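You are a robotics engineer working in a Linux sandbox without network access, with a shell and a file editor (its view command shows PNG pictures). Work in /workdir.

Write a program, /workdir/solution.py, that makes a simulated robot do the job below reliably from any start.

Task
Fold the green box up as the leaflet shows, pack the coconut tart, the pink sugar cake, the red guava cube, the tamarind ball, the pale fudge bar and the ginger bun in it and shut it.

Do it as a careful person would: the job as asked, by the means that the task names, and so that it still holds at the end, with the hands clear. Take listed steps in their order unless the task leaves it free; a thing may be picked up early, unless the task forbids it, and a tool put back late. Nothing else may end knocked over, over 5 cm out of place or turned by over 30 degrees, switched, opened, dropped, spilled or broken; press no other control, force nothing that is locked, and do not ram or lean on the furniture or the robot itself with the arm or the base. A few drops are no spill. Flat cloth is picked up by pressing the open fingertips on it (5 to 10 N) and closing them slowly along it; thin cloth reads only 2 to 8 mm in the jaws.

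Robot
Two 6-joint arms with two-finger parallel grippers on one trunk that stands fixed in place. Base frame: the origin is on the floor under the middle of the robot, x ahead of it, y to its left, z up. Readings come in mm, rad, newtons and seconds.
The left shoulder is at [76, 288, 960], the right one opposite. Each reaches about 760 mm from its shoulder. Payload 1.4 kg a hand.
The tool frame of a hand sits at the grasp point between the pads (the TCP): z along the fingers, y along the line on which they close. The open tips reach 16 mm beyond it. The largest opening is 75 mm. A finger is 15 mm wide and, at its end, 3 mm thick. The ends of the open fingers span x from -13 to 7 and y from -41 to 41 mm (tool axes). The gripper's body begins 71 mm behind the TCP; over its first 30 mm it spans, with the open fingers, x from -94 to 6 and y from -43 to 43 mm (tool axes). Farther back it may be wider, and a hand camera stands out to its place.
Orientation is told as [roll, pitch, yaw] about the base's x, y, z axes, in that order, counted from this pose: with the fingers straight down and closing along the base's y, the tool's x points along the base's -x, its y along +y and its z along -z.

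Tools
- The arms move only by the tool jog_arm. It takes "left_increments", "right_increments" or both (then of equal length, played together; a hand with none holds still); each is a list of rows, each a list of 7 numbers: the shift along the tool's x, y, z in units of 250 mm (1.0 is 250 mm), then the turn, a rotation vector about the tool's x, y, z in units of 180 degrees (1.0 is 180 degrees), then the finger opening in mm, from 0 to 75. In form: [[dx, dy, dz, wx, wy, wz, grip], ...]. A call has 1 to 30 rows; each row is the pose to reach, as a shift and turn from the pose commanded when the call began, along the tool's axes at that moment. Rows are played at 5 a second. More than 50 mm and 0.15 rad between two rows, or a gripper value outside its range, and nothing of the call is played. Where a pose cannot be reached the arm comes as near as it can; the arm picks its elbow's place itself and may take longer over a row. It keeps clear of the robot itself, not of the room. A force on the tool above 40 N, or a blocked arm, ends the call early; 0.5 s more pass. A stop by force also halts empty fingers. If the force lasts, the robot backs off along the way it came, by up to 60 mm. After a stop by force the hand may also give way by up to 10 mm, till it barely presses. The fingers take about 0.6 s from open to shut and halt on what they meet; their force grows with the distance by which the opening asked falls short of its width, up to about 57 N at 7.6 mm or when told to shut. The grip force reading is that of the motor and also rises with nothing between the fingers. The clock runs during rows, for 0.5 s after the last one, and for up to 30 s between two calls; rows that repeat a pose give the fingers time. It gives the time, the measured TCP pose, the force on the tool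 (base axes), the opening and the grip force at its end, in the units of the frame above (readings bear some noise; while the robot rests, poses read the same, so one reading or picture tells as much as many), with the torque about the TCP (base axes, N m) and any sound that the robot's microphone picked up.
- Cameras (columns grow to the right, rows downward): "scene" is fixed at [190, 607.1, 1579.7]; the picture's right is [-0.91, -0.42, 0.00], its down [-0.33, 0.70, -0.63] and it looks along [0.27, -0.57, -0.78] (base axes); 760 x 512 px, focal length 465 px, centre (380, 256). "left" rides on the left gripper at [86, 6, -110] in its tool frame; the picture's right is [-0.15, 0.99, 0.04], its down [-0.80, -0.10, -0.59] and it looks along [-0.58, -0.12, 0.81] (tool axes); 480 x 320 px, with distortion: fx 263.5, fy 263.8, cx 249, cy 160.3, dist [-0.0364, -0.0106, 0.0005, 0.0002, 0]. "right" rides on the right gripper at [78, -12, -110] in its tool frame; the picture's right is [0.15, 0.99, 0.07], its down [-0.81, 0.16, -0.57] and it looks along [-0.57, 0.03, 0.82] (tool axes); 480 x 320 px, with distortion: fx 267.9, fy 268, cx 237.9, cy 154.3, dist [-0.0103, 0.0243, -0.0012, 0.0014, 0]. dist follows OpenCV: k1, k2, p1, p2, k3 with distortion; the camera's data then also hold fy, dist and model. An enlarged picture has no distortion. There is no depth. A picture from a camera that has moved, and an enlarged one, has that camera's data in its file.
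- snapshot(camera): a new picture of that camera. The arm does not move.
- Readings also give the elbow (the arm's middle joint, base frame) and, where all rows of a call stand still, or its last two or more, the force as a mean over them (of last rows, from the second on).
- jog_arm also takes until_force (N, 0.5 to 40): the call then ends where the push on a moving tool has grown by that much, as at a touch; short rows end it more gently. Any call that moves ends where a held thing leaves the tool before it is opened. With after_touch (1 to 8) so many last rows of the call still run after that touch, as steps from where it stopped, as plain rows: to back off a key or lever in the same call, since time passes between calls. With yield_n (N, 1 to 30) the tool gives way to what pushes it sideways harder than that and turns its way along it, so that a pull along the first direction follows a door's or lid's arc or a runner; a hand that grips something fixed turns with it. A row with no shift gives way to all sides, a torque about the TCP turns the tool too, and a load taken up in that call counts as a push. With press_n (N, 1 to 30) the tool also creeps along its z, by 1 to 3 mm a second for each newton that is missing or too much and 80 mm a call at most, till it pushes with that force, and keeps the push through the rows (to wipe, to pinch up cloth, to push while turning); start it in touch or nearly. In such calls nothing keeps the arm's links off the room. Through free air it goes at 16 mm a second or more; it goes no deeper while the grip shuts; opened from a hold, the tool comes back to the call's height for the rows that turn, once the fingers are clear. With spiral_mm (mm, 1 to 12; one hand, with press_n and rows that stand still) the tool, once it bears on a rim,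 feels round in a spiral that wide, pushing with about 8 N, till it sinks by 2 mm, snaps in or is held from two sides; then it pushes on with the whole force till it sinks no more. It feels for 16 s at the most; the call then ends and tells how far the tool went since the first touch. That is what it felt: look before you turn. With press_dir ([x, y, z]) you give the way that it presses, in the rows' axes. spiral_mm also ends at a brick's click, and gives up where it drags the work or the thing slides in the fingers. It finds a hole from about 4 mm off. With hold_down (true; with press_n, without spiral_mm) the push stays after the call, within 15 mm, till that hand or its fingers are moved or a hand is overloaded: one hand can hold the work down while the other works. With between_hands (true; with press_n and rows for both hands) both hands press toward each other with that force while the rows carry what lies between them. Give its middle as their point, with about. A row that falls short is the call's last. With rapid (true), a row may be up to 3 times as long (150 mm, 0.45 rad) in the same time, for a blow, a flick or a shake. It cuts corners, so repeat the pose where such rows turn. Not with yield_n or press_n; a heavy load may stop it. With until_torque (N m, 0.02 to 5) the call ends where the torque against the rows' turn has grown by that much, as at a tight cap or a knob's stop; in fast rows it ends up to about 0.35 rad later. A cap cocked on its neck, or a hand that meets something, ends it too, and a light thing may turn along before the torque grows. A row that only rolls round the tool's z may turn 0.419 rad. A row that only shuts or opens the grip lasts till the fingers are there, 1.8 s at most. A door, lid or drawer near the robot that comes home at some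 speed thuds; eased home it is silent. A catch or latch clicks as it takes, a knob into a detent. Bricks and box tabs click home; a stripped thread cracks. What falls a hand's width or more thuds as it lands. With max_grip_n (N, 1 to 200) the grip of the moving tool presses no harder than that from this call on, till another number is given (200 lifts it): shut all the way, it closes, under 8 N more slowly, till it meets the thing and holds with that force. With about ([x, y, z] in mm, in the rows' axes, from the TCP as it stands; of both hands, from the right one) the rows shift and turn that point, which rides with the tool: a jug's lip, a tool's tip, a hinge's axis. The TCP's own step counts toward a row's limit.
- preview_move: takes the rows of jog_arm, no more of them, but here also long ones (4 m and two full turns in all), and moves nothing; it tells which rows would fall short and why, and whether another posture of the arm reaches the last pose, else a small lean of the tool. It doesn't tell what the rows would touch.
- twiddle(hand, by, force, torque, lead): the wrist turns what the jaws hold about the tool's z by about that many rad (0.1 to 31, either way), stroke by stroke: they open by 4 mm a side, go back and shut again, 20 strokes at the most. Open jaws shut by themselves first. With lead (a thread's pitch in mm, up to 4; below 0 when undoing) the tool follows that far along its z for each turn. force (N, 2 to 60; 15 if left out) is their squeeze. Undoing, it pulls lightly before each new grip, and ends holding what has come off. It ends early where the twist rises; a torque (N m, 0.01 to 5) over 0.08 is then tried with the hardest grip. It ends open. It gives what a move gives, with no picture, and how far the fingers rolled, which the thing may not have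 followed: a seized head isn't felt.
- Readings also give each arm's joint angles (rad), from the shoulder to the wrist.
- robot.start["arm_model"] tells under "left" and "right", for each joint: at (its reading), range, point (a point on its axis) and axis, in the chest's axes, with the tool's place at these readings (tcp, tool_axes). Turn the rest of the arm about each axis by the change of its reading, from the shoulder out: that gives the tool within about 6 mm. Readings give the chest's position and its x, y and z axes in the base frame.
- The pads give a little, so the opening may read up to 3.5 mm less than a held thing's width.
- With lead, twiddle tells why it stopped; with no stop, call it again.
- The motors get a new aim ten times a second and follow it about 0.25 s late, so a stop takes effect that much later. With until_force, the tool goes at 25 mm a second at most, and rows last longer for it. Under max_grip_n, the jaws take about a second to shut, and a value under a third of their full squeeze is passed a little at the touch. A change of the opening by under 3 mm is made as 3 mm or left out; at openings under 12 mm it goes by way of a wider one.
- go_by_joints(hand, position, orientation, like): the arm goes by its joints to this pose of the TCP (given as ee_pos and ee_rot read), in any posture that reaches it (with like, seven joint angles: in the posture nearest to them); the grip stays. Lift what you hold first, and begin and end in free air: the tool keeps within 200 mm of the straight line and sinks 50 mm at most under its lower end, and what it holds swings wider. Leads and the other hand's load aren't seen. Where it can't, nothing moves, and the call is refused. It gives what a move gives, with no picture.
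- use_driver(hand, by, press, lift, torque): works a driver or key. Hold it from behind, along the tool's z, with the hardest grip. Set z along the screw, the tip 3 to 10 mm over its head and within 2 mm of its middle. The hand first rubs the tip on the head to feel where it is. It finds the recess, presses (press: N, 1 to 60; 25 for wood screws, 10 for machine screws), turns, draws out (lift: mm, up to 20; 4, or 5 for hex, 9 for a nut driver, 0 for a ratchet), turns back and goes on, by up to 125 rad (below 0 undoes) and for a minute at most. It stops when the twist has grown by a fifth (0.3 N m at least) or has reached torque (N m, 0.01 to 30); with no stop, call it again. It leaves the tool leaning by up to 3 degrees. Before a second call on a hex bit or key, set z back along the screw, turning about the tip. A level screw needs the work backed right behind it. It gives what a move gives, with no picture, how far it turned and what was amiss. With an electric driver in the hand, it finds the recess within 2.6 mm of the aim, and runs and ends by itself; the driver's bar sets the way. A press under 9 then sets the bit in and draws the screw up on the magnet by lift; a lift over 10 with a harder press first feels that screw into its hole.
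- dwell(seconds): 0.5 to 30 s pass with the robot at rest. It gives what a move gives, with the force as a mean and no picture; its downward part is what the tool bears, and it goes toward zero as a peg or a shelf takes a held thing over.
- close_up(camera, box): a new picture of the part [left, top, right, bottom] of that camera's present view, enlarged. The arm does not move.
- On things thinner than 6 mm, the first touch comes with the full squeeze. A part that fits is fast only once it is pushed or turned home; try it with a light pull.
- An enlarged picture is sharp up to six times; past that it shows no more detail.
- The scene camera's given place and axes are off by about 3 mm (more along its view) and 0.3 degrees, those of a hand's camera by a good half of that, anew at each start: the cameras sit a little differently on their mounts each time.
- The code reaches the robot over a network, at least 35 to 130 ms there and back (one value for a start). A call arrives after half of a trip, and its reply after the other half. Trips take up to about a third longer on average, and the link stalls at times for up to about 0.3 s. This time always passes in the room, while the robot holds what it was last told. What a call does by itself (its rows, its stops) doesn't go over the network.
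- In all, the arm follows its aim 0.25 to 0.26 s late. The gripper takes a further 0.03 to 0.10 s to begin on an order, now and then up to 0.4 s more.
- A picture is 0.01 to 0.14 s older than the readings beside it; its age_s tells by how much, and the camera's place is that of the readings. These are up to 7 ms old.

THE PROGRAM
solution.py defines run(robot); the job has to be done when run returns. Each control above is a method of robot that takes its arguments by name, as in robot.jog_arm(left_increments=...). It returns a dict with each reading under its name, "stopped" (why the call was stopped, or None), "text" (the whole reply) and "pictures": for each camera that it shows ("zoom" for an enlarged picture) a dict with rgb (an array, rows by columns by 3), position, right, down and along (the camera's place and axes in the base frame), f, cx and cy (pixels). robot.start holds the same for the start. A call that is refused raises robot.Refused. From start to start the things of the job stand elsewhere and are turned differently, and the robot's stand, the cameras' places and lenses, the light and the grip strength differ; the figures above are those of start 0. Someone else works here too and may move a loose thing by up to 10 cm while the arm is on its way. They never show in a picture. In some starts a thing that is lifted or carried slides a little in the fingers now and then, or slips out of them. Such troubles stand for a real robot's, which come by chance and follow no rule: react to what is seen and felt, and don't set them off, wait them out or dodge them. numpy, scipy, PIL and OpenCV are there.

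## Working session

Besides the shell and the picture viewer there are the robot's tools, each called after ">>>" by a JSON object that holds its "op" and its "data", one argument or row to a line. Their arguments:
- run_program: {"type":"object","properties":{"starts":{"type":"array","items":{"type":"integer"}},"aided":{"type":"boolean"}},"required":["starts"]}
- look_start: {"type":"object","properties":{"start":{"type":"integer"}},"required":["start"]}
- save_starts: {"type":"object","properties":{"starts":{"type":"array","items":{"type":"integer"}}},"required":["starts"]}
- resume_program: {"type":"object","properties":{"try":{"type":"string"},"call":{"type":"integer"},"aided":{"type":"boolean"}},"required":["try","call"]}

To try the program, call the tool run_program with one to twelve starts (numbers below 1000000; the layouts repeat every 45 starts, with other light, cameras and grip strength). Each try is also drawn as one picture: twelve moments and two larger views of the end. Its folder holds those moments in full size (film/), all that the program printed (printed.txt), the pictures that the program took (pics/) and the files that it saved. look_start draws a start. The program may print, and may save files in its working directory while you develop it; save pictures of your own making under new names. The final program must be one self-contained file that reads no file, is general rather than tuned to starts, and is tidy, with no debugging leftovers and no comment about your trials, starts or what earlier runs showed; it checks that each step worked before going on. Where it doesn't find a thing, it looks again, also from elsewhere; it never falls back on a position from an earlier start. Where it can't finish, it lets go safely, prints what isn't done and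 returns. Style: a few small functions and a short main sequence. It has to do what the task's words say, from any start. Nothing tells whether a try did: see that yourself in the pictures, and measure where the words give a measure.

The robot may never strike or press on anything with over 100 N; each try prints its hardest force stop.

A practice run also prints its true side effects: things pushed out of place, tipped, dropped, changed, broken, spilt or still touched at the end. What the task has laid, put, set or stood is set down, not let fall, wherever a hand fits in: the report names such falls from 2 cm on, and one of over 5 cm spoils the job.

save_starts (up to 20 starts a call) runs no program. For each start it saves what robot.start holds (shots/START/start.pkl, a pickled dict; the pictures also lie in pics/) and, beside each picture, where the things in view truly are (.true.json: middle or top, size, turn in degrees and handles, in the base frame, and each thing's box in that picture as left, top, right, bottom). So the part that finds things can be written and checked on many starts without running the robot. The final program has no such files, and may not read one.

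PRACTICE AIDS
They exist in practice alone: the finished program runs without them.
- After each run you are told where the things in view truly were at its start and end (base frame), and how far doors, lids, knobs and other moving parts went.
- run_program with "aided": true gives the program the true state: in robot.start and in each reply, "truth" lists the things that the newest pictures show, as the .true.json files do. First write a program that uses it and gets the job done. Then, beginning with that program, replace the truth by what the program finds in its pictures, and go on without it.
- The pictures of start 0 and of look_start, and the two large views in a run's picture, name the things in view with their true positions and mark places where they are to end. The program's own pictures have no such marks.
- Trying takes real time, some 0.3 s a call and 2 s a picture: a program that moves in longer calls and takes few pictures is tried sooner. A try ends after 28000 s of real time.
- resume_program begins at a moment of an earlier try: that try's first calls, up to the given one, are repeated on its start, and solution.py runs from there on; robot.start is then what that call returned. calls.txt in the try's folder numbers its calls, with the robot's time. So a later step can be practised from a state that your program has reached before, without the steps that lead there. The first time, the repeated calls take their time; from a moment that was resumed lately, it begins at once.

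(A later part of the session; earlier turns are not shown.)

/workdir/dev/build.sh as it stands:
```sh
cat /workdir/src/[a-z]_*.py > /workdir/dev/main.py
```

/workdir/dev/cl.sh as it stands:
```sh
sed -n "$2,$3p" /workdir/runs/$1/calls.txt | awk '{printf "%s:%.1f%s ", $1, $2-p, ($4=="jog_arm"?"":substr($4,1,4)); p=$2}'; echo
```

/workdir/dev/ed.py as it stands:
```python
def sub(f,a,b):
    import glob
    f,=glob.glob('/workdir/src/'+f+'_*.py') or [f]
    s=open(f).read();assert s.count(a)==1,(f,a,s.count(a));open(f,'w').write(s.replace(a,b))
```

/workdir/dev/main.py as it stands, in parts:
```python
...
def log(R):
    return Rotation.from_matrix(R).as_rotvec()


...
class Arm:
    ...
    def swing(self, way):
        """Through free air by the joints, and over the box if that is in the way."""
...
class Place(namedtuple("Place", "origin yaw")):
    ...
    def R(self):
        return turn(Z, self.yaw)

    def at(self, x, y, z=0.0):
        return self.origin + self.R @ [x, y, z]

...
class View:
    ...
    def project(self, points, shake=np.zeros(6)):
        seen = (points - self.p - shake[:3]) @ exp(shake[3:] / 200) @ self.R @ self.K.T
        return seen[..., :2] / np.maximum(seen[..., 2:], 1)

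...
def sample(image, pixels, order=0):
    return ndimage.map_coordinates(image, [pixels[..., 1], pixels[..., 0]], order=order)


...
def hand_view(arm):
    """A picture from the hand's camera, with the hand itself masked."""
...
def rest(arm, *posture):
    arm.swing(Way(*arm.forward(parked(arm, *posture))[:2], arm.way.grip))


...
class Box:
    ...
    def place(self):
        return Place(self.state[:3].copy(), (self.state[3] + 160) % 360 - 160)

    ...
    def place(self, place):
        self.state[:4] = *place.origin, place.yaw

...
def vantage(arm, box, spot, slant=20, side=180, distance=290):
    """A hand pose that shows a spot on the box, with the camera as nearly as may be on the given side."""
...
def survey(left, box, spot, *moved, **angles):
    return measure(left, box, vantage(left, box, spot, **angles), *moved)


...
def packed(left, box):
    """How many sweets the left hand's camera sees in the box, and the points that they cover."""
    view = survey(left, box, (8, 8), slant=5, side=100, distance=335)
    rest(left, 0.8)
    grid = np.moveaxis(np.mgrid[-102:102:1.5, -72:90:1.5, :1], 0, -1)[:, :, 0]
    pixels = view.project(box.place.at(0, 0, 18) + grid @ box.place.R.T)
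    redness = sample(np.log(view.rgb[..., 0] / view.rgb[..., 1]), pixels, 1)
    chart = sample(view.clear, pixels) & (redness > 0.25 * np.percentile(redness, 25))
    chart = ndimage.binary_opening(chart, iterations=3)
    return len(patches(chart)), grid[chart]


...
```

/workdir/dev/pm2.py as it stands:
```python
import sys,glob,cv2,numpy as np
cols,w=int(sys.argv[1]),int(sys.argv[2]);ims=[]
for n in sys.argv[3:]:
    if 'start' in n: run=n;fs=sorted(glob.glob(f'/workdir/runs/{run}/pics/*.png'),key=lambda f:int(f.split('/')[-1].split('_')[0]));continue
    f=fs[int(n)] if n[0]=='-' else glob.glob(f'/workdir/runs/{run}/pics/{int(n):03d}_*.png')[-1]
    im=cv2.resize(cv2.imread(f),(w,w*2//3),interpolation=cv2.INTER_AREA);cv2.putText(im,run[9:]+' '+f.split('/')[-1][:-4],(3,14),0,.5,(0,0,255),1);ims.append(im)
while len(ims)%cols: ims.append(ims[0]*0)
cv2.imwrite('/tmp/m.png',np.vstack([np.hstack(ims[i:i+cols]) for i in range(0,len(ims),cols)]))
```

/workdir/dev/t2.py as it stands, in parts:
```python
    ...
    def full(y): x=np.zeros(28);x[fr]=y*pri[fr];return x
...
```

View /tmp/m.png

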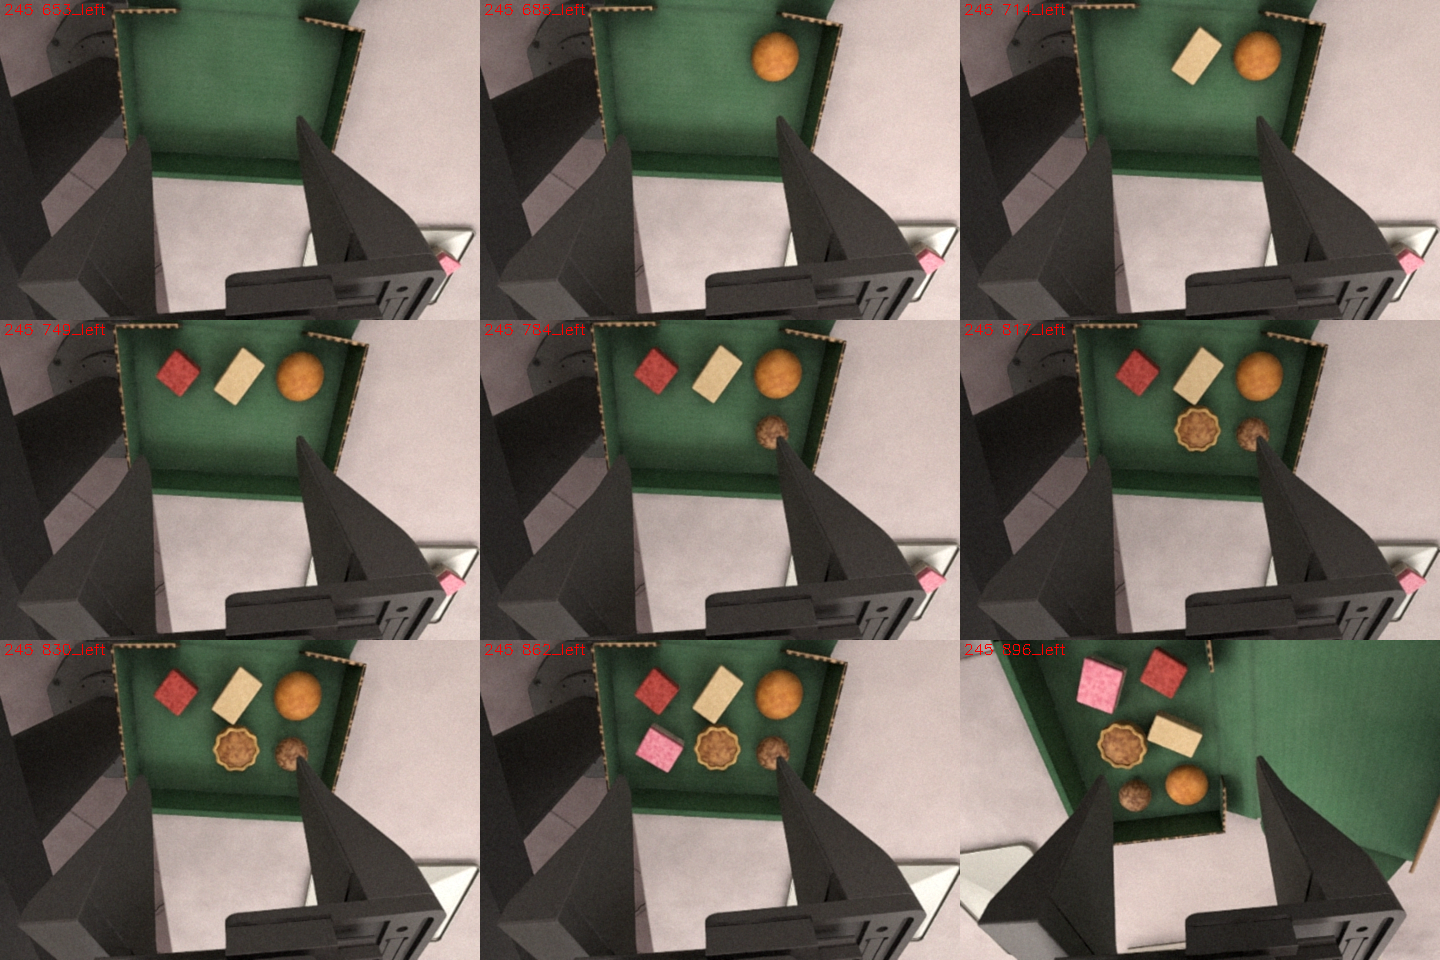

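```bash
cd /workdir && cat src/d_box.py; grep -n "def gaze" -A22 src/*.py; grep -n "def hand_view" -A40 src/b_see.py; cd dev; python pm2.py 4 400 178_start227 680 712 741 770 798 827 839 872 901 930 960 998 1026 1077 1080 1115
```

```text
class Box:
    """What is known of the box: its place, the angle of each crease, and how far the packing has got."""

    def __init__(self, robot):
        self.robot, self.state = robot, np.r_[0, 0, TABLE, 0, np.zeros(len(PANELS))]
        self.seen, self.failures = self.state.copy(), 0
        self.sweets, self.covered, self.tried, self.cleared, self.tray_drawn = 0, 0, [], [], 0

    def __getitem__(self, name):
        return self.state[4 + INDEX[name]]

    def __setitem__(self, name, angle):
        self.state[4 + INDEX[name]] = angle

    @property
    def place(self):
        return Place(self.state[:3].copy(), (self.state[3] + 160) % 360 - 160)

    @place.setter
    def place(self, place):
        self.state[:4] = *place.origin, place.yaw

    def touches(self, points):
        """How many of the points come near a panel."""
        axes, origins = frames(self.state)
        local = (points - origins[:, None]) @ axes
        return np.sum((np.abs(local[..., 2]) < 12) & (panel_at(local) == np.arange(len(axes))[:, None]))

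    def look(self, view, *moved, choices=()):
        """Measure the box in a view. The creases named have one of the choices of angles,
        or else lie anywhere between where they were last seen and where they were meant to go."""
        loose = [4 + INDEX[name] for name in moved]
        spread = np.r_[10, 10, 0, 4, 0.3 + 1.5 * (np.abs(self.state[4:]) > 5)]
        spread[loose] = 5 if choices else 12
        angles = choices or np.linspace(self.state[loose], self.seen[loose], 3 if moved else 1)
        guesses = np.tile(self.state, (len(angles), 1))
        guesses[:, loose] = angles

        def merit(guess):
            seen = fit(view, guess, spread)
            strayed = np.linalg.norm((seen.state - guess) / np.maximum(spread, 1))
            trust = seen.support - 0.04 * min(strayed, 5) - 0.025 * (guess != self.state).any()
            return trust - misfit(view, seen), trust, seen.state.tolist()

        best = max(map(merit, guesses))
        if view.fixed or best[1] < 0.45:
            best = max(best, *(merit(search(view, guess, 40)) for guess in guesses))
        if view.fixed and best[1] < 0.45 and not choices:
            best = max(best, *(merit(search(view, guess, 180)) for guess in guesses))
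        if best[1] < 0.35:
            raise Trouble("the box does not look as it should")
        self.state, self.seen = np.array(best[2]), np.array(best[2])


def vantage(arm, box, spot, slant=20, side=180, distance=290):
    """A hand pose that shows a spot on the box, with the camera as nearly as may be on the given side."""
    axes, origins = frames(box.state)
    target = box.place.at(*spot)
    distance = max(distance, (rotated(axes[OWNER], RIM) + origins[OWNER] - target)[:, 2].max() + 175)
    sides = box.place.yaw + side + np.array([0, -30, 30, -60, 60, -90, 90])
    ways = (gaze(arm, target + 25 * heading(side), target + distance * turn(heading(side + 90), slant + more) @ Z,
                 heading(side)) for side in sides for more in (0, -10, 10, -20, 20))
    return first(arm, filter(roomy, ways))


def measure(left, box, way, *moved):
    """Measure the box with the hand's camera from this pose, or else with the fixed one."""
    left.swing(way)
    view = hand_view(left)
    if not worked(box.robot, box.look, view, *moved):
        overview(left, box, *moved)
        left.swing(way)
    return view


def survey(left, box, spot, *moved, **angles):
    return measure(left, box, vantage(left, box, spot, **angles), *moved)


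def overview(left, box, *moved, choices=()):
    """Measure the box with the fixed camera, which sees all of it once the arms are out of the way."""
    if box["base"] > 15:
        rest(left, 2.0)  # the right hand props the tipped tray
    else:
        make_way(left, left.other)
    corners = box.place.origin * Z + list(itertools.product((200, 680), (-120, 600), [0]))
    box.look(scene_view(box.robot, corners), *moved, choices=choices)


def first(arm, ways):
    """The first of the way points that is well within reach."""
    for way in ways:
        if arm.solve(way, margin=0.08) is not None:
            return way
    raise Trouble(f"the {arm.name} hand cannot reach its work")


def shifted(arm, way, step):
    """The way point, moved by as much of the step as the arm can reach."""
    ways = (way._replace(p=way.p + share * step) for share in (1, 0.8, 0.6, 0.3))
    return next((moved for moved in ways if arm.solve(moved, margin=0.04) is not None), way)


def get_bearings(left, right, box):
    """Find the flat box and calibrate both arms on it."""
    box.state = find_flat(left, right)
    for arm, low, high in (right, -300, 220), (left, 0, 480):
        rest(arm.other, 1.0)
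        calibrate(arm, box.state, viewpoints(arm, box.place, [220, low, 170], [520, high, 330]))
    again = find_flat(left, right)
    if np.linalg.norm(Place(again[:3], again[3]).at(*MIDDLE) - box.place.at(*MIDDLE)) > 6:
        raise Trouble("the box was moved meanwhile")
src/c_cal.py:37:def gaze(arm, target, eye, camera, grip=75):
src/c_cal.py-38-    """The way point that shows the target above the fingertips, seen from `eye`."""
src/c_cal.py-39-    level = upright(camera)
src/c_cal.py-40-    now, wanted = level @ unit([-0.36, 0, 0.93]), unit(target - eye)
src/c_cal.py-41-    R = exp(unit(np.cross(now, wanted)) * np.arccos(now @ wanted)) @ level
src/c_cal.py-42-    return Way(eye - R @ arm.eye, R, grip)
src/c_cal.py-43-
src/c_cal.py-44-
src/c_cal.py-45-def parked(arm, swivel, stoop=0.0):
src/c_cal.py-46-    """Joint angles with the hand raised, and the arm turned away from the other one by `swivel` rad."""
src/c_cal.py-47-    outward = np.sign(arm.points[0, 1] * arm.axes[0, 2])
src/c_cal.py-48-    return arm.offset + [swivel * outward, stoop, 1.75 - 1.5 * stoop, 1.25, 1.57, 0]
src/c_cal.py-49-
src/c_cal.py-50-
src/c_cal.py-51-def rest(arm, *posture):
src/c_cal.py-52-    arm.swing(Way(*arm.forward(parked(arm, *posture))[:2], arm.way.grip))
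src/c_cal.py-53-
src/c_cal.py-54-
src/c_cal.py-55-def hidden(arm, posture):
src/c_cal.py-56-    """The share of the workplace that the parked arm hides from the fixed camera."""
src/c_cal.py-57-    spots = np.array(list(itertools.product(range(240, 600, 40), range(-40, 560, 40), [TABLE])))
src/c_cal.py-58-    eye = np.array(arm.robot.start["pictures"]["scene"]["position"])
src/c_cal.py-59-    points, _, tip, _ = arm.chain(parked(arm, *posture))
```

View /tmp/m.png

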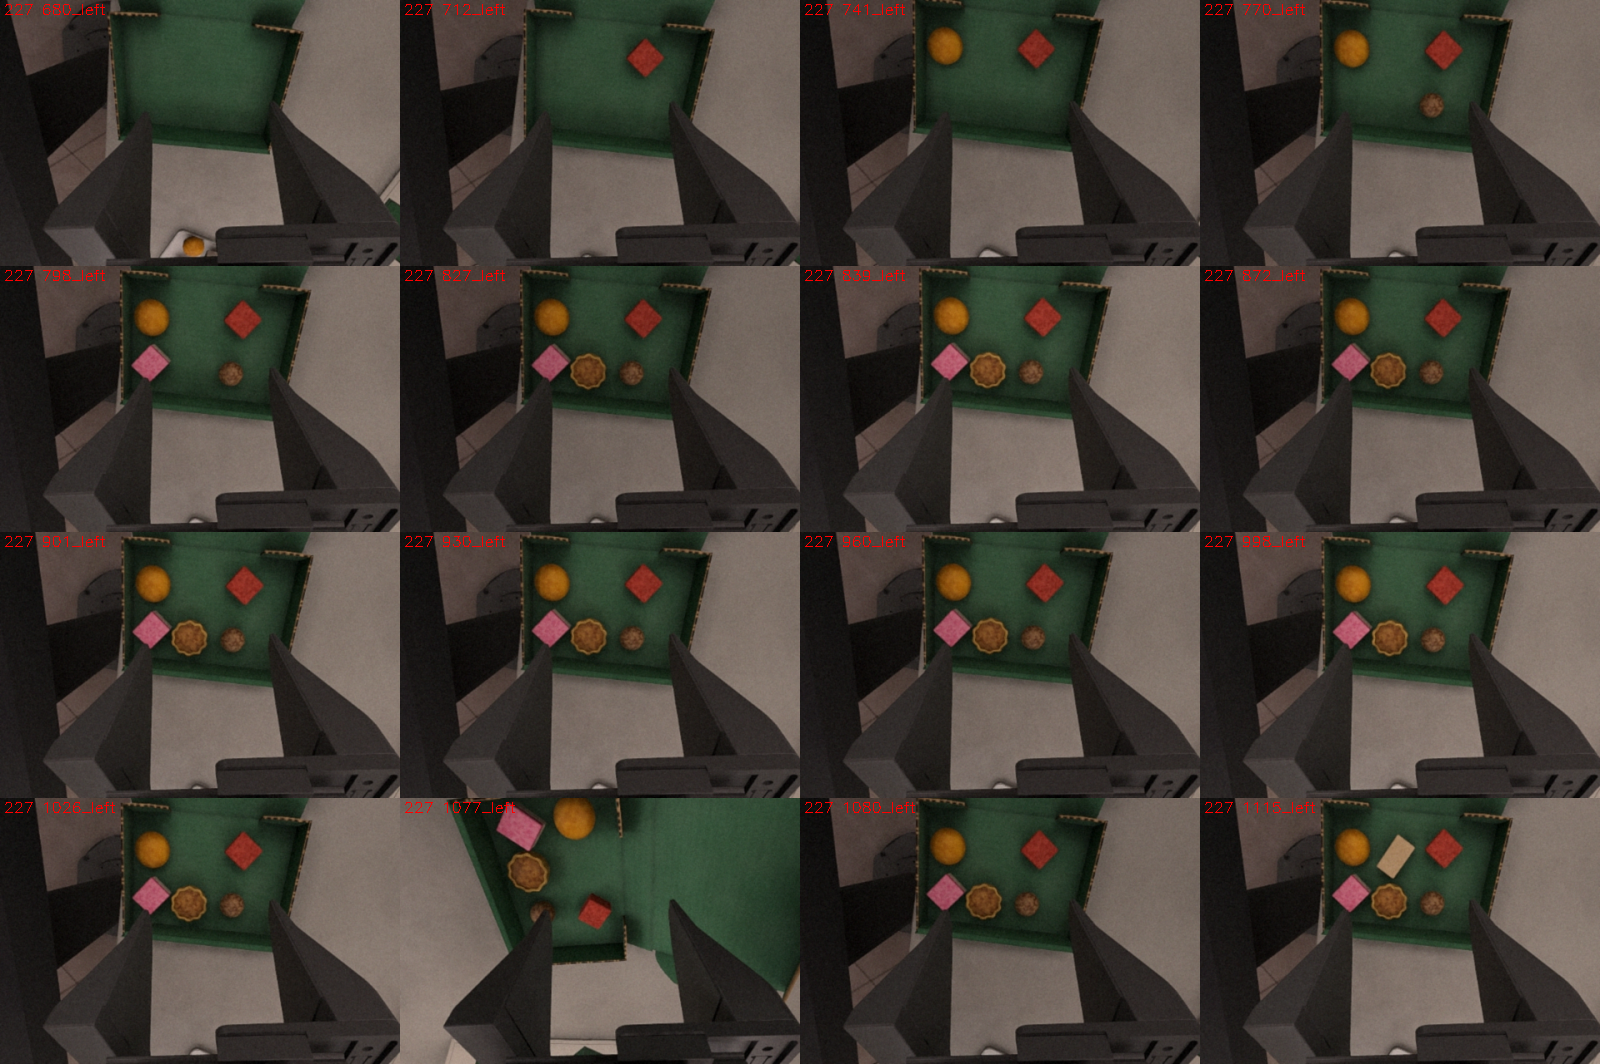

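```bash
cd /workdir && ls runs/178_start227/pics/*right.png | sed 's/.*\///' | sort -n | awk -F_ '$1>826' | tr '\n' ' '; sed -n '1,3p' runs/178_start227/calls.txt | cut -c1-200; wc -l runs/178_start227/calls.txt; ls runs/178_start227; grep -n "def hand_view" -A25 src/*.py; grep -n "def sample" -A8 src/*.py
```

```text
830_right.png 832_right.png 836_right.png 842_right.png 844_right.png 847_right.png 875_right.png 877_right.png 882_right.png 904_right.png 906_right.png 908_right.png 911_right.png 933_right.png 935_right.png 937_right.png 941_right.png 963_right.png 965_right.png 967_right.png 970_right.png 1001_right.png 1003_right.png 1005_right.png 1008_right.png 1029_right.png 1031_right.png 1033_right.png 1035_right.png 1037_right.png 1039_right.png 1041_right.png 1043_right.png 1045_right.png 1047_right.png 1049_right.png 1051_right.png 1053_right.png 1055_right.png 1057_right.png 1059_right.png 1061_right.png 1066_right.png 1083_right.png 1085_right.png 1087_right.png 1090_right.png 1177_right.png 1198_right.png 1 4.0 s jog_arm
2 9.4 s jog_arm
3 9.5 s snapshot
1136 runs/178_start227/calls.txt
calls.txt
film
film.png
pics
printed.txt
solution.py
src/c_cal.py:13:def hand_view(arm):
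src/c_cal.py-14-    """A picture from the hand's camera, with the hand itself masked."""
src/c_cal.py-15-    view = View(arm.robot.snapshot(camera=arm.name)["pictures"][arm.name])
src/c_cal.py-16-    p, R = arm.pose()
src/c_cal.py-17-    view.p, view.R = p + R @ arm.eye, R @ arm.eye_axes
src/c_cal.py-18-    for side in -1, 1:
src/c_cal.py-19-        finger = (FINGER + arm.width / 2 * Y) * [1, side, 1]
src/c_cal.py-20-        cv2.fillConvexPoly(view.clear, cv2.convexHull(np.int32(view.project(p + finger @ R.T))), 0)
src/c_cal.py-21-    view.clear[int(0.81 * len(view.clear)):] = 0
src/c_cal.py-22-    return view
src/c_cal.py-23-
src/c_cal.py-24-
src/c_cal.py-25-FINGER = np.array([(8, -3, 3), (8, 6, 3), (-8, -3, 3), (10, -3, -71), (10, 28, -62), (-91, 30, -60), (-91, -4, -60)])
src/c_cal.py-26-
src/c_cal.py-27-
src/c_cal.py-28-def upright(camera):
src/c_cal.py-29-    """Tool axes with the fingers straight down and the hand's camera on this side."""
src/c_cal.py-30-    return np.column_stack([camera, np.cross(camera, Z), -Z])
src/c_cal.py-31-
src/c_cal.py-32-
src/c_cal.py-33-def heading(degrees):
src/c_cal.py-34-    return np.r_[polar(degrees), 0]
src/c_cal.py-35-
src/c_cal.py-36-
src/c_cal.py-37-def gaze(arm, target, eye, camera, grip=75):
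src/c_cal.py-38-    """The way point that shows the target above the fingertips, seen from `eye`."""
src/b_see.py:117:def sample(image, pixels, order=0):
src/b_see.py-118-    return ndimage.map_coordinates(image, [pixels[..., 1], pixels[..., 0]], order=order)
src/b_see.py-119-
src/b_see.py-120-
src/b_see.py-121-def borders(view, state):
src/b_see.py-122-    """Where the green should end in this view: panels, points on them, and the way out of the green."""
src/b_see.py-123-    axes, origins = frames(state)
src/b_see.py-124-    R, eyes = axes[OWNER], np.einsum("pji,pj->pi", axes, view.p - origins)[:, None]
src/b_see.py-125-
```

```bash
cd /workdir/dev && python pm2.py 4 400 178_start227 832 836 844 847 877 882 908 911 937 941 967 970 1005 1008 1087 1090
```

```text
(no output)
```

View /tmp/m.png

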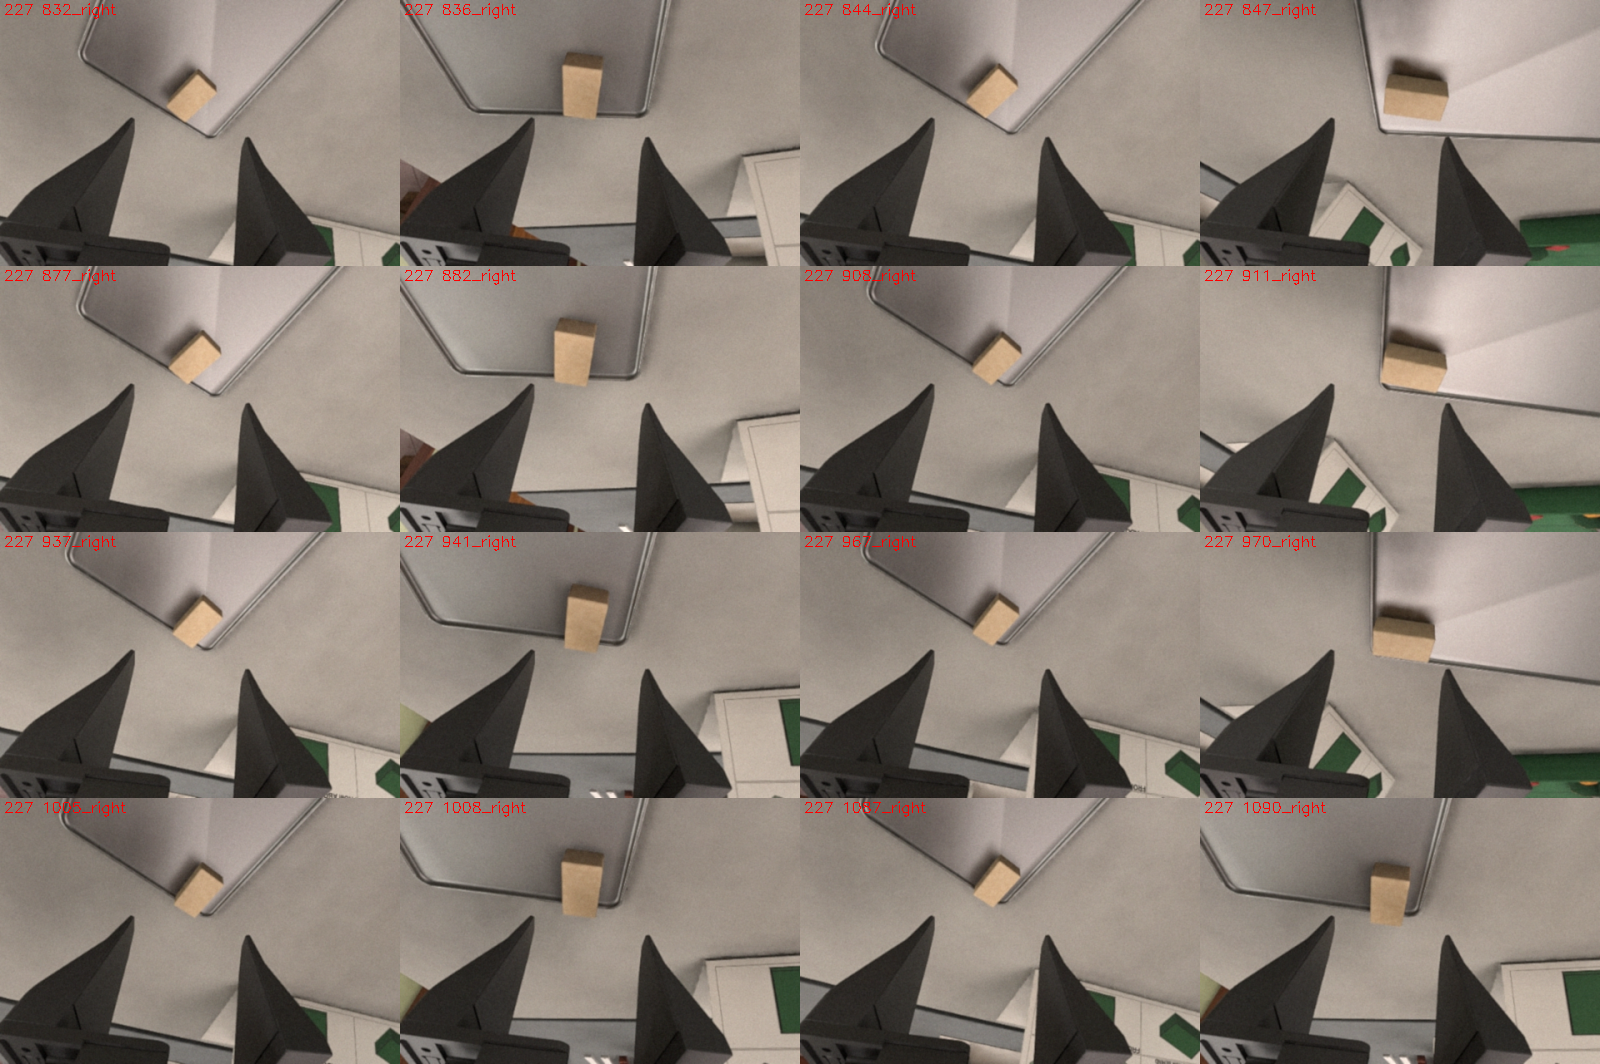

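```bash
cd /workdir && cp -r src /tmp/src_178 && cd dev && cat > /tmp/e.py <<'EOF'
from ed import sub
sub('f', '''    view = survey(left, box, (8, 8), slant=5, side=100, distance=335)
    rest(left, 0.8)
    grid = np.moveaxis(np.mgrid[-102:102:1.5, -72:90:1.5, :1], 0, -1)[:, :, 0]
    pixels = view.project(box.place.at(0, 0, 18) + grid @ box.place.R.T)
    redness = sample(np.log(view.rgb[..., 0] / view.rgb[..., 1]), pixels, 1)
    chart = sample(view.clear, pixels) & (redness > 0.25 * np.percentile(redness, 25))
''', '''    whole = survey(left, box, (8, 8), slant=5, side=100, distance=335)
    left.swing(vantage(left, box, (18, -50), slant=15, side=100, distance=345))
    front = hand_view(left)  # shows what the fingertips hid
    rest(left, 0.8)
    grid = np.moveaxis(np.mgrid[-102:102:1.5, -72:90:1.5, :1], 0, -1)[:, :, 0]
    redness = np.full(grid.shape[:2], np.nan)
    for view in front, whole:
        pixels = view.project(box.place.at(0, 0, 18) + grid @ box.place.R.T)
        clear = sample(view.clear, pixels) > 0
        redness[clear] = sample(np.log(view.rgb[..., 0] / view.rgb[..., 1]), pixels[clear], 1)
    chart = redness > 0.25 * np.nanpercentile(redness, 25)
''')
EOF
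PYTHONPATH=. python /tmp/e.py; sh build.sh; (timeout 100 python dry3.py 2 1 & timeout 100 python dry3.py 43 2 & timeout 100 python dry3.py 5 3 & timeout 100 python dry2.py 14 & wait) 2>&1 | tail -20; cat dry3.py
```

```text
get_bearings 46 {}
sides_up 93 {'z': (20, 'sides_up:959>fold_up:885')}
ears_in 46 {'z': (29, 'ears_in:1030>hold_down:998'), 'hands': (33, 'ears_in:1033>ear_in:1016')}
front_wall_up 22 {}
front_wall_over 44 {}
back_wall_up 12 {}
wings_up 92 {}
flap_in 53 {'z': (34, 'flap_in:1238>fold_up:885')}
set_down 11 {}
pack 117 {}
lid_over 9 {}
shut 194 {'plate': (21, 'shut:1662>wings_in:1615')}
import sys;sys.path.insert(0,'/workdir/dev')
import main,pickle,traceback
from main import *
BODY=np.array([(x,y,z) for x in(-94,6) for y in(-43,43) for z in(-71,-101)]+[(x,y,z) for x in(66,106) for y in(-20,20) for z in(-100,-130)]+[(-90,y,-47) for y in(-26,26)])-TIP
class Rb:
    Refused=KeyError
    start=pickle.load(open(f'/workdir/shots/{sys.argv[1]}/start.pkl','rb'))
    def __getattr__(s,n): return lambda **k:s.start
def play(s,path,options,others=None):
    if others:
        for a,b in zip(path,others): play(s,[a],{});play(s.other,[b],{})
        return
    s.aim,s.way=path[-1];s.q=s.command=s.aim;s.clicks=2;return
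    where='>'.join([f'{f.name}:{f.lineno}' for f in traceback.extract_stack() if 'main' in f.filename and f.lineno>260][-2:]);rec['n']+=1
    po,Ro=s.other.pose();wo=po+Ro@([-44,0,-166]-TIP);bo=po+BODY@Ro.T
    for q,way in path:
        p,R,_=s.forward(q+s.offset);w=p+R@([-44,0,-166]-TIP);b=p+BODY@R.T
        for k,v in(('wrists',np.linalg.norm(w-wo)),('z',b[:,2].min()-box.state[2]),('hands',np.linalg.norm(b[:,None]-bo,axis=2).min()),('plate',min(np.linalg.norm(np.maximum(0,b[:,::2]-[165,850]),axis=1).min(),np.linalg.norm(np.maximum(0,w[::2]-[165,850]))-45))): rec[k]=min(rec.get(k,(1e9,)),(round(v),where))
    s.aim,s.way=path[-1];s.q=s.command=s.aim;s.clicks=2
Arm.play=play;Arm.squeeze=2
Arm.width=property(lambda s:9 if any(f.name in('back_wall_up','lock_tabs') for f in traceback.extract_stack()) else 60 if traceback.extract_stack()[-2].name=='stroke' else 40 if any(f.name=='pack' for f in traceback.extract_stack()) else 2.5)
def cal(arm,state,ways):
    for w in itertools.islice(ways,20): arm.swing(w)
main.calibrate=cal;Box.look=lambda *a,**k:None
Rb.start['pictures']['zoom']=Rb.start['pictures']['scene']
r=Rb();box=Box(r);L,R=Arm(r,'left',box),Arm(r,'right',box);L.other,R.other=R,L
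import json
T={}
for c in('scene','left','right'): T.update({t['name']:Sweet(t['name'],np.array(t['centre']),t['yaw'],True) for t in json.load(open(f'/workdir/shots/{sys.argv[1]}/pics/000_{c}.true.json'))['things'] if t['name'] in KINDS})
main.sweets_in=lambda v,z:list(T.values())
_put=main.put
def put(R,way):
    s=min(T.values(),key=lambda s:apart(s.p,R.taken_at.p));T[s.name]=s._replace(p=way.p);_put(R,way)
main.put=put
main.packed=lambda l,b:(survey(l,b,(8,8),slant=5,side=100,distance=335),rest(l,.8),(sum(inside(b,s) for s in T.values()),np.array([(s.p-b.place.origin)@b.place.R for s in T.values() if inside(b,s)]*400).reshape(-1,3)))[2]

dice=np.random.default_rng(int(sys.argv[2]))
def cal(arm,state,ways):
    arm.offset=dice.normal(size=6)*[.007,.011,.011,.055,.022,.055];arm.shift=dice.normal(size=3)*[8,6,3]
    for w in itertools.islice(ways,4): arm.swing(w)

_n=[0]
def lidlook(s,k):
    if k.get('choices'):
        _n[0]+=len(k['choices'])==4
        for n,a in zip(LID,LID_POSES[[0,1,1,3,3][_n[0]]]): s[n]=a
def look(s,*a,**k):
    lidlook(s,k)
    if not np.allclose(s.state[:4],getattr(s,'was',0)): s.state[[0,1,3]]+=dice.normal(size=3)*[4,4,1.2]
    s.was=s.state[:4].copy()
    if s['near side']>60 and s['front']<80: s['near side']=dice.uniform(78,86)
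    if 60<s['back']+s['lid']<100: s['back'],s['lid']=dice.uniform(44,52),dice.uniform(22,42)
main.calibrate=cal;Box.look=look
for st in STEPS:
    try: st(L,R,box)
    except Trouble as e: print(*sys.argv[1:],st.__name__,e,[f'{f.name}:{f.lineno}' for f in traceback.extract_tb(e.__traceback__)][1:4],(L.offset*1000)[[3,5]].round(),(R.offset*1000)[[3,5]].round(),box.state[:4].round());break
```

```bash
cd /workdir && sh dev/cl.sh 178_start227 745 900; sed -n 75,200p src/c_cal.py
```

```text
745:1557.5 746:0.0snap 747:1.5 748:1.0 749:1.6 750:3.2 751:1.1 752:1.0 753:1.0 754:2.2 755:4.5 756:1.6 757:1.6 758:0.9 759:1.0 760:1.0 761:0.9 762:1.4 763:1.4 764:0.8 765:3.0 766:6.0 767:0.0snap 768:6.2 769:2.4 770:0.1snap 771:2.7 772:0.1snap 773:2.3 774:1.6 775:0.0snap 776:2.5 777:6.0 778:0.1snap 779:6.1 780:2.4 781:0.0snap 782:2.8 783:0.0snap 784:2.7 785:1.6 786:0.1snap 787:1.3 788:1.0 789:1.0 790:1.5 791:1.5 792:1.3 793:1.5 794:1.5 795:3.2 796:1.2 797:1.1 798:1.0 799:1.0 800:1.0 801:1.0 802:2.5 803:4.4 804:1.5 805:1.0 806:1.9 807:1.5 808:1.3 809:3.5 810:6.0 811:0.1snap 812:6.1 813:2.4 814:0.0snap 815:2.2 816:0.0snap 817:2.6 818:1.6 819:1.0 820:0.1snap 821:2.1 822:1.0 823:1.6 824:0.9 825:1.0 826:1.0 827:0.9 828:3.2 829:1.7 830:1.0 831:0.9 832:1.0 833:1.0 834:1.0 835:2.6 836:0.8 837:2.2 838:5.9 839:0.1snap 840:6.2 841:2.3 842:0.1snap 843:1.4 844:0.1snap 845:2.2 846:0.1snap 847:2.9 848:1.6 849:0.0snap 850:1.3 851:1.6 852:1.0 853:0.9 854:1.0 855:1.0 856:3.1 857:1.2 858:1.0 859:0.9 860:1.0 861:1.0 862:1.5 863:0.9 864:2.5 865:1.3 866:2.3 867:6.0 868:0.1snap 869:6.3 870:2.4 871:0.0snap 872:1.4 873:0.1snap 874:2.4 875:0.0snap 876:2.3 877:1.6 878:0.1snap 879:2.0 880:1.5 881:2.0 882:1.5 883:1.5 884:1.5 885:1.5 886:3.1 887:1.2 888:1.0 889:1.0 890:1.0 891:0.9 892:1.0 893:2.4 894:0.8 895:2.5 896:6.0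 897:0.0snap 898:6.2 899:2.3 900:0.1snap 

def find_flat(left, right):
    """The state of the flat box, with the table's height, as the fixed camera sees it."""
    flat = np.zeros(len(PANELS))
    for rank in range(4):
        make_way(left, right, rank)
        view = scene_view(left.robot)
        seen = fit(view, search(view, np.r_[0, 0, TABLE, 0, flat], 180), np.r_[30, 30, 20, 10, flat], reach=10)
        if seen.support > 0.55 - 0.04 * rank:
            return seen.state
    raise Trouble("the box is not to be seen")


def viewpoints(arm, place, low, high):
    """Hand poses of all sorts, within the given corners, that show the flat box."""
    dice = np.random.default_rng(int(arm.reply["t"] / 100))
    for _ in range(3000):
        eye = dice.uniform(low, high) + place.origin * Z
        target = place.at(*dice.uniform([-80, -120], [80, 220]))
        way = gaze(arm, target, eye, heading(dice.uniform(0, 360)))
        sight = target - eye
        if (way.p[2] > place.origin[2] + 80 and 270 < way.p[0] < 500 and way.R[2, 2] < -0.6
                and 180 < np.linalg.norm(sight) < -1.7 * sight[2] and roomy(way)
                and arm.solve(way, margin=0.15) is not None):
            yield way


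def calibrate(arm, state, ways):
    """Find the joints' offsets, and how the arm's base and camera sit, from views of the flat box."""
    spread = np.r_[0.01, 0.015, 0.015, 0.06, 0.02, 0.06, 15, 8, 5, [2.5] * 3, [0.003] * 3]
    eye, eye_axes, errors, sights = arm.eye, arm.eye_axes, 0 * spread, []

    def misses(errors):
        arm.offset, arm.shift, slid, twist = np.split(errors * spread, [6, 9, 12])
        arm.eye, arm.eye_axes = eye + slid, exp(twist) @ eye_axes
        found = [errors]
        for q, seen_p, seen_R, weight in sights:
            p, R, _ = arm.forward(q + arm.offset)
            miss = np.r_[seen_p - p - R @ arm.eye, 200 * log(seen_R @ (R @ arm.eye_axes).T)]
            found.append(2 * np.arcsinh(weight @ miss / 2))
        return np.concatenate(found)

    for way in itertools.islice(ways, 60):
        if not worked(arm.robot, arm.swing, way):
            continue
        view = hand_view(arm)
        seen = fit(view, state, 0 * state, unrest=30, reach=70 if len(sights) < 3 else 25)
        if seen.support > 0.68:
            weight = np.linalg.cholesky(np.linalg.inv(np.linalg.inv(seen.weight) / 2 + 0.6 * np.eye(6))).T
            sights.append((arm.q, view.p + seen.shake[:3], exp(seen.shake[3:] / 200) @ view.R, weight))
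            errors = least_squares(misses, errors, max_nfev=4).x
            misses(errors)
        if len(sights) == 16:
            return
    raise Trouble(f"the {arm.name} camera does not see the box well enough")
```

```bash
cd /workdir && ls -t dev/*.py | head -40 | tr '\n' ' '; grep -l "calibrate" dev/*.py | tr '\n' ' '; cat runs/178_start227/pics/836_right.json | tr -d ' \n' | cut -c1-600; echo; ls runs/178_start227/pics/*.png | sed 's/.*\///' | sort -n | head -50 | tr '\n' ' '; sed -n '/^class Arm/,/def swing/p' src/a_arm.py; sed -n '/def settle/,/def grip/p' src/a_arm.py
```

```text
dev/main.py dev/dry7.py dev/t.py dev/pm2.py dev/dry6.py dev/occ.py dev/dry5.py dev/dry4.py dev/fc.py dev/x12.py dev/a5.py dev/a4.py dev/a3.py dev/a2.py dev/harness.py dev/a1.py dev/x11.py dev/x10.py dev/pz.py dev/se.py dev/main_old.py dev/sv.py dev/x9.py dev/ff.py dev/dry3.py dev/dry2.py dev/full.py dev/x4.py dev/x8.py dev/x7.py dev/x6.py dev/x5.py dev/x3.py dev/x2.py dev/x1.py dev/spy_lock.py dev/t15.py dev/lk.py dev/wg.py dev/t18.py dev/dry2.py dev/dry3.py dev/harness.py dev/main.py dev/main_old.py dev/t6.py dev/x12.py dev/x9.py {"position":[457.9,-198.0,890.3],"right":[0.4699,0.8815,0.0455],"down":[0.4858,-0.3013,0.8205],"along":[0.737,-0.3635,-0.5697],"f":255.6,"cx":244.2,"cy":163.3,"fy":255.9,"dist":[-0.0335,0.003,0.0003,0.0008,0],"model":"radial","age_s":0.031}

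000_left.png 000_right.png 000_scene.png 004_scene.png 009_right.png 011_right.png 015_right.png 018_right.png 020_right.png 022_right.png 025_right.png 029_right.png 031_right.png 034_right.png 037_right.png 040_right.png 044_right.png 047_right.png 049_right.png 052_right.png 056_left.png 059_left.png 061_left.png 065_left.png 068_left.png 070_left.png 074_left.png 078_left.png 081_left.png 085_left.png 087_left.png 089_left.png 092_left.png 094_left.png 097_left.png 099_left.png 104_scene.png 106_left.png 109_left.png 119_left.png 130_left.png 140_left.png 154_left.png 164_left.png 183_left.png 185_left.png 196_left.png 210_left.png 225_left.png 238_left.png class Arm:
    """One soft arm, with its joint offsets, friction and give made up for."""

    def __init__(self, robot, name, box):
        self.robot, self.name, self.box, self.other = robot, name, box, None
        model, chest = robot.start["arm_model"][name], np.array(robot.start["chest position"])
        self.zero, self.range, self.points, self.axes = (
            np.array(model[key])[JOINTS] for key in ("at", "range", "point", "axis"))
        self.points += chest
        self.axes /= np.linalg.norm(self.axes, axis=1, keepdims=True)
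        self.tool = Rotation.from_matrix(np.transpose(model["tool_axes"])).as_matrix()
        self.tip = model["tcp"] + chest + self.tool @ TIP
        eye, axes = camera_place(robot.start["pictures"][name])
        self.eye, self.eye_axes = self.tool.T @ (eye - self.tip), self.tool.T @ axes
        self.q = self.aim = self.command = self.zero
        self.offset, self.shift = np.zeros(6), np.zeros(3)
        self.lead = np.array([[-4, -25, -19, -14, -13, -13], [4, 23, 10, 15, 14, 12]]) / 1000
        self.sense, self.nudge = np.zeros((2, 6))
        self.way = Way(*self.pose(), 75)
        self.reply, self.adrift, self.taken_at, self.clicks = robot.start, False, None, 0

    def chain(self, q):
        """The joints' points and axes, fingertip place and tool axes at these joint angles."""
        R, shift, axes, points = np.eye(3), self.shift, [], []
        for axis, point, angle in zip(self.axes, self.points, q - self.zero):
            axes.append(R @ axis)
            points.append(R @ point + shift)
            step = exp(axis * angle)
            shift, R = shift + R @ (point - step @ point), R @ step
        return points, axes, R @ self.tip + shift, R @ self.tool

    def forward(self, q):
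        """Fingertip place, tool axes and Jacobian."""
        points, axes, p, R = self.chain(q)
        return p, R, np.vstack([np.cross(axes, p - points).T, np.transpose(axes)])

    def pose(self):
        return self.forward(self.q + self.offset)[:2]

    def solve(self, way, seed=None, margin=0.03):
        """Joint readings for a way point, or None where it is out of reach."""
        if seed is None:
            x, y, _ = way.p - 170 * way.R[:, 2] - self.points[0]
            seed = np.array([np.arctan2(y, x) * self.axes[0, 2], 0.7, 1.6, 0.5, 1.57, 0])
        q = seed
        for _ in range(40):
            p, R, J = self.forward(q + self.offset)
            error = np.r_[way.p - p, 200 * log(way.R @ R.T)]
            if np.abs(error).max() < 0.05:
                return q
            J[3:] *= 200
            step = np.linalg.solve(J.T @ J + 10 * np.eye(6), J.T @ error)
            q = np.clip(q + step * min(1, 0.4 / np.abs(step).max()), *(self.range + [margin, -margin]).T)
        return None

    def clears_trunk(self, way, margin=9):
        """Whether the hand keeps off the trunk, as the robot reckons it from its readings."""
        q = self.solve(way)
        if q is None:
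            return False
        p, R, _ = self.forward(q)
        return not in_trunk(p - self.shift + HAND @ R.T, margin).any()

    def joints(self, way, seed=None):
        q = self.solve(way, seed)
        if q is None:
            raise Trouble(f"the {self.name} hand cannot reach {np.round(way.p)}")
        return q

    def lines(self, ways, speed, count=None):
        """Joint aims, five a second, along straight lines through the way points."""
        path, a, q = [], self.way, self.aim
        for b in ways:
            twist = log(b.R @ a.R.T)
            length = max(np.linalg.norm(b.p - a.p), 150 * np.linalg.norm(twist),
                         abs(b.grip - a.grip) / 1.5, 1.5 * np.linalg.norm(b.force - a.force))
            steps = count or max(1, int(np.ceil(5 * length / speed)))
            for t in np.arange(1, steps + 1) / steps:
                p, _, grip, force, lever = (u + t * (v - u) for u, v in zip(a, b))
                way = Way(p, exp(t * twist) @ a.R, grip, force, lever)
                q = self.joints(way, q)
                path.append((q, way))
            a = b
        return path

    def go(self, *ways, speed=120, wait=0.0, **options):
        """Straight through the way points, then `wait` seconds at the last."""
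        path = self.lines(ways, speed)
        self.play(path + path[-1:] * int(5 * wait), options)

    def go_both(self, mine, others, steps):
        """Both hands in step, with so many rows for each pair of way points."""
        self.play(self.lines(mine, 0, steps), {}, self.other.lines(others, 0, steps))

    def swing(self, way):
    def settle(self, way, tolerance=2.0):
        """Go to a free way point and nudge the joints until the readings agree with it."""
        before = self.q
        self.go(way, speed=70, wait=0.4)
        for j in np.flatnonzero((self.q - before) * self.sense > 0.01):
            side = int(self.sense[j] > 0)
            self.lead[side, j] += np.clip(self.command[j] - self.q[j] - self.lead[side, j], -0.015, 0.015) / 4
        for _ in range(4):
            if np.linalg.norm(self.pose()[0] - way.p) < tolerance:
                return
            miss = np.where(np.abs(self.aim - self.q) > 0.003, self.aim - self.q, 0)
            self.nudge = np.where(miss * self.sense < 0, 0, self.nudge + np.clip(0.8 * miss, -0.015, 0.015))
            self.sense = np.where(miss, np.sign(miss), self.sense)
            self.go(way, wait=0.2)

    def commands(self, path):
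        """Joint commands that lead the aims by friction and load."""
        commands, last = [], self.motor if self.way.force.any() else self.q
        previous = self.command
        for q, way in path:
            _, R, J = self.forward(q + self.offset)
            give = J.T @ np.r_[way.force, np.cross(way.lever * R[:, 1], way.force)] / STIFFNESS
            motor = q + FLEX * give
            self.nudge = self.nudge * np.exp(-np.abs(motor - last) / 0.03)
            self.sense, last = np.clip(self.sense + (motor - last) / 0.0012, -1, 1), motor
            lead = self.lead.mean(0) + self.sense * (self.lead[1] - self.lead[0]) / 2
            command = np.clip(motor + give + lead + self.nudge, *(self.range + [0.01, -0.01]).T)
            step = J @ (command - previous)
            count = int(max(np.linalg.norm(step[:3]) / 44, np.linalg.norm(step[3:]) / 0.14)) + 1
            commands += [(c, way.grip) for c in np.linspace(previous, command, count + 1)[1:]]
            previous = command
        (self.aim, self.way), self.motor = path[-1], last
        return commands

    def rows(self, commands):
        p0, R0, _ = self.forward(self.command)
        rows = []
        for self.command, grip in commands:
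            p, R, _ = self.forward(self.command)
            shift = R0.T @ (p - R @ TIP - p0) + TIP
            rows.append(np.r_[shift / 250, log(R0.T @ R) / np.pi, np.clip(grip, 0, 75)].tolist())
        return rows

    def play(self, path, options, others=None):
        plans = {arm: arm.commands(aims) for arm, aims in ((self, path), (self.other, others)) if aims}
        length = max(map(len, plans.values()))
        for i in range(0, length, 30):
            rows = {arm.name + "_increments": arm.rows((plan + plan[-1:] * length)[i:min(i + 30, length)])
                    for arm, plan in plans.items()}
            reply = self.robot.jog_arm(**rows, **options)
            self.read(reply)
            short = re.search(".*out of reach.*", reply["text"])
            if reply["stopped"] or short:
                others = others or [(self.other.aim, self.other.way)]
                self.lose_track()
                self.other.lose_track()
                snap = re.search(r"row (\d+).*left the tool", reply["stopped"] or "")
                if "passed its limit" in (reply["stopped"] or "") and path[-1][1].force.any():
                    return  # it was meant to press
                if not snap or self.taken_at and self.shuts_on_nothing():
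                    raise Trouble(reply["stopped"] or short[0])
                done = min(i + int(snap[1]), length - 1) / length  # card that snaps over is no reason to stop
                return self.play(path[int(done * len(path)):], options, others[int(done * len(others)):])

    def shuts_on_nothing(self):
        self.read(self.robot.jog_arm(**{self.name + "_increments": [[0] * 7] * 4}))
        return self.width < 12

    def read(self, reply):
        self.clicks += reply["text"].partition("heard:")[2].partition("\n")[0].count("click")
        for arm in (self, self.other):
            arm.reply, arm.q = reply, np.array(reply[arm.name + "_joint angles"])[JOINTS]

    def lose_track(self):
        self.aim = self.command = self.q
        self.way, self.adrift = Way(*self.pose(), self.way.grip), True

    def rejoin(self):
        """Set the robot's own commanded pose anew, after a move that was cut short."""
        p, R, _ = self.forward(self.command)
        self.read(self.robot.go_by_joints(hand=self.name, position=(p - R @ TIP - self.shift).tolist(),
                                          orientation=Rotation.from_matrix(R @ DOWN).as_euler("xyz").tolist()))
        self.adrift = False

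    def grip(self, opening, force=200, wait=0.6):
```

>>> {"op": "save_starts", "data": {
  "starts": [227]
}}

```text
shots/227: start.pkl, pics/000_scene.true.json, pics/000_right.true.json, pics/000_left.true.json
```

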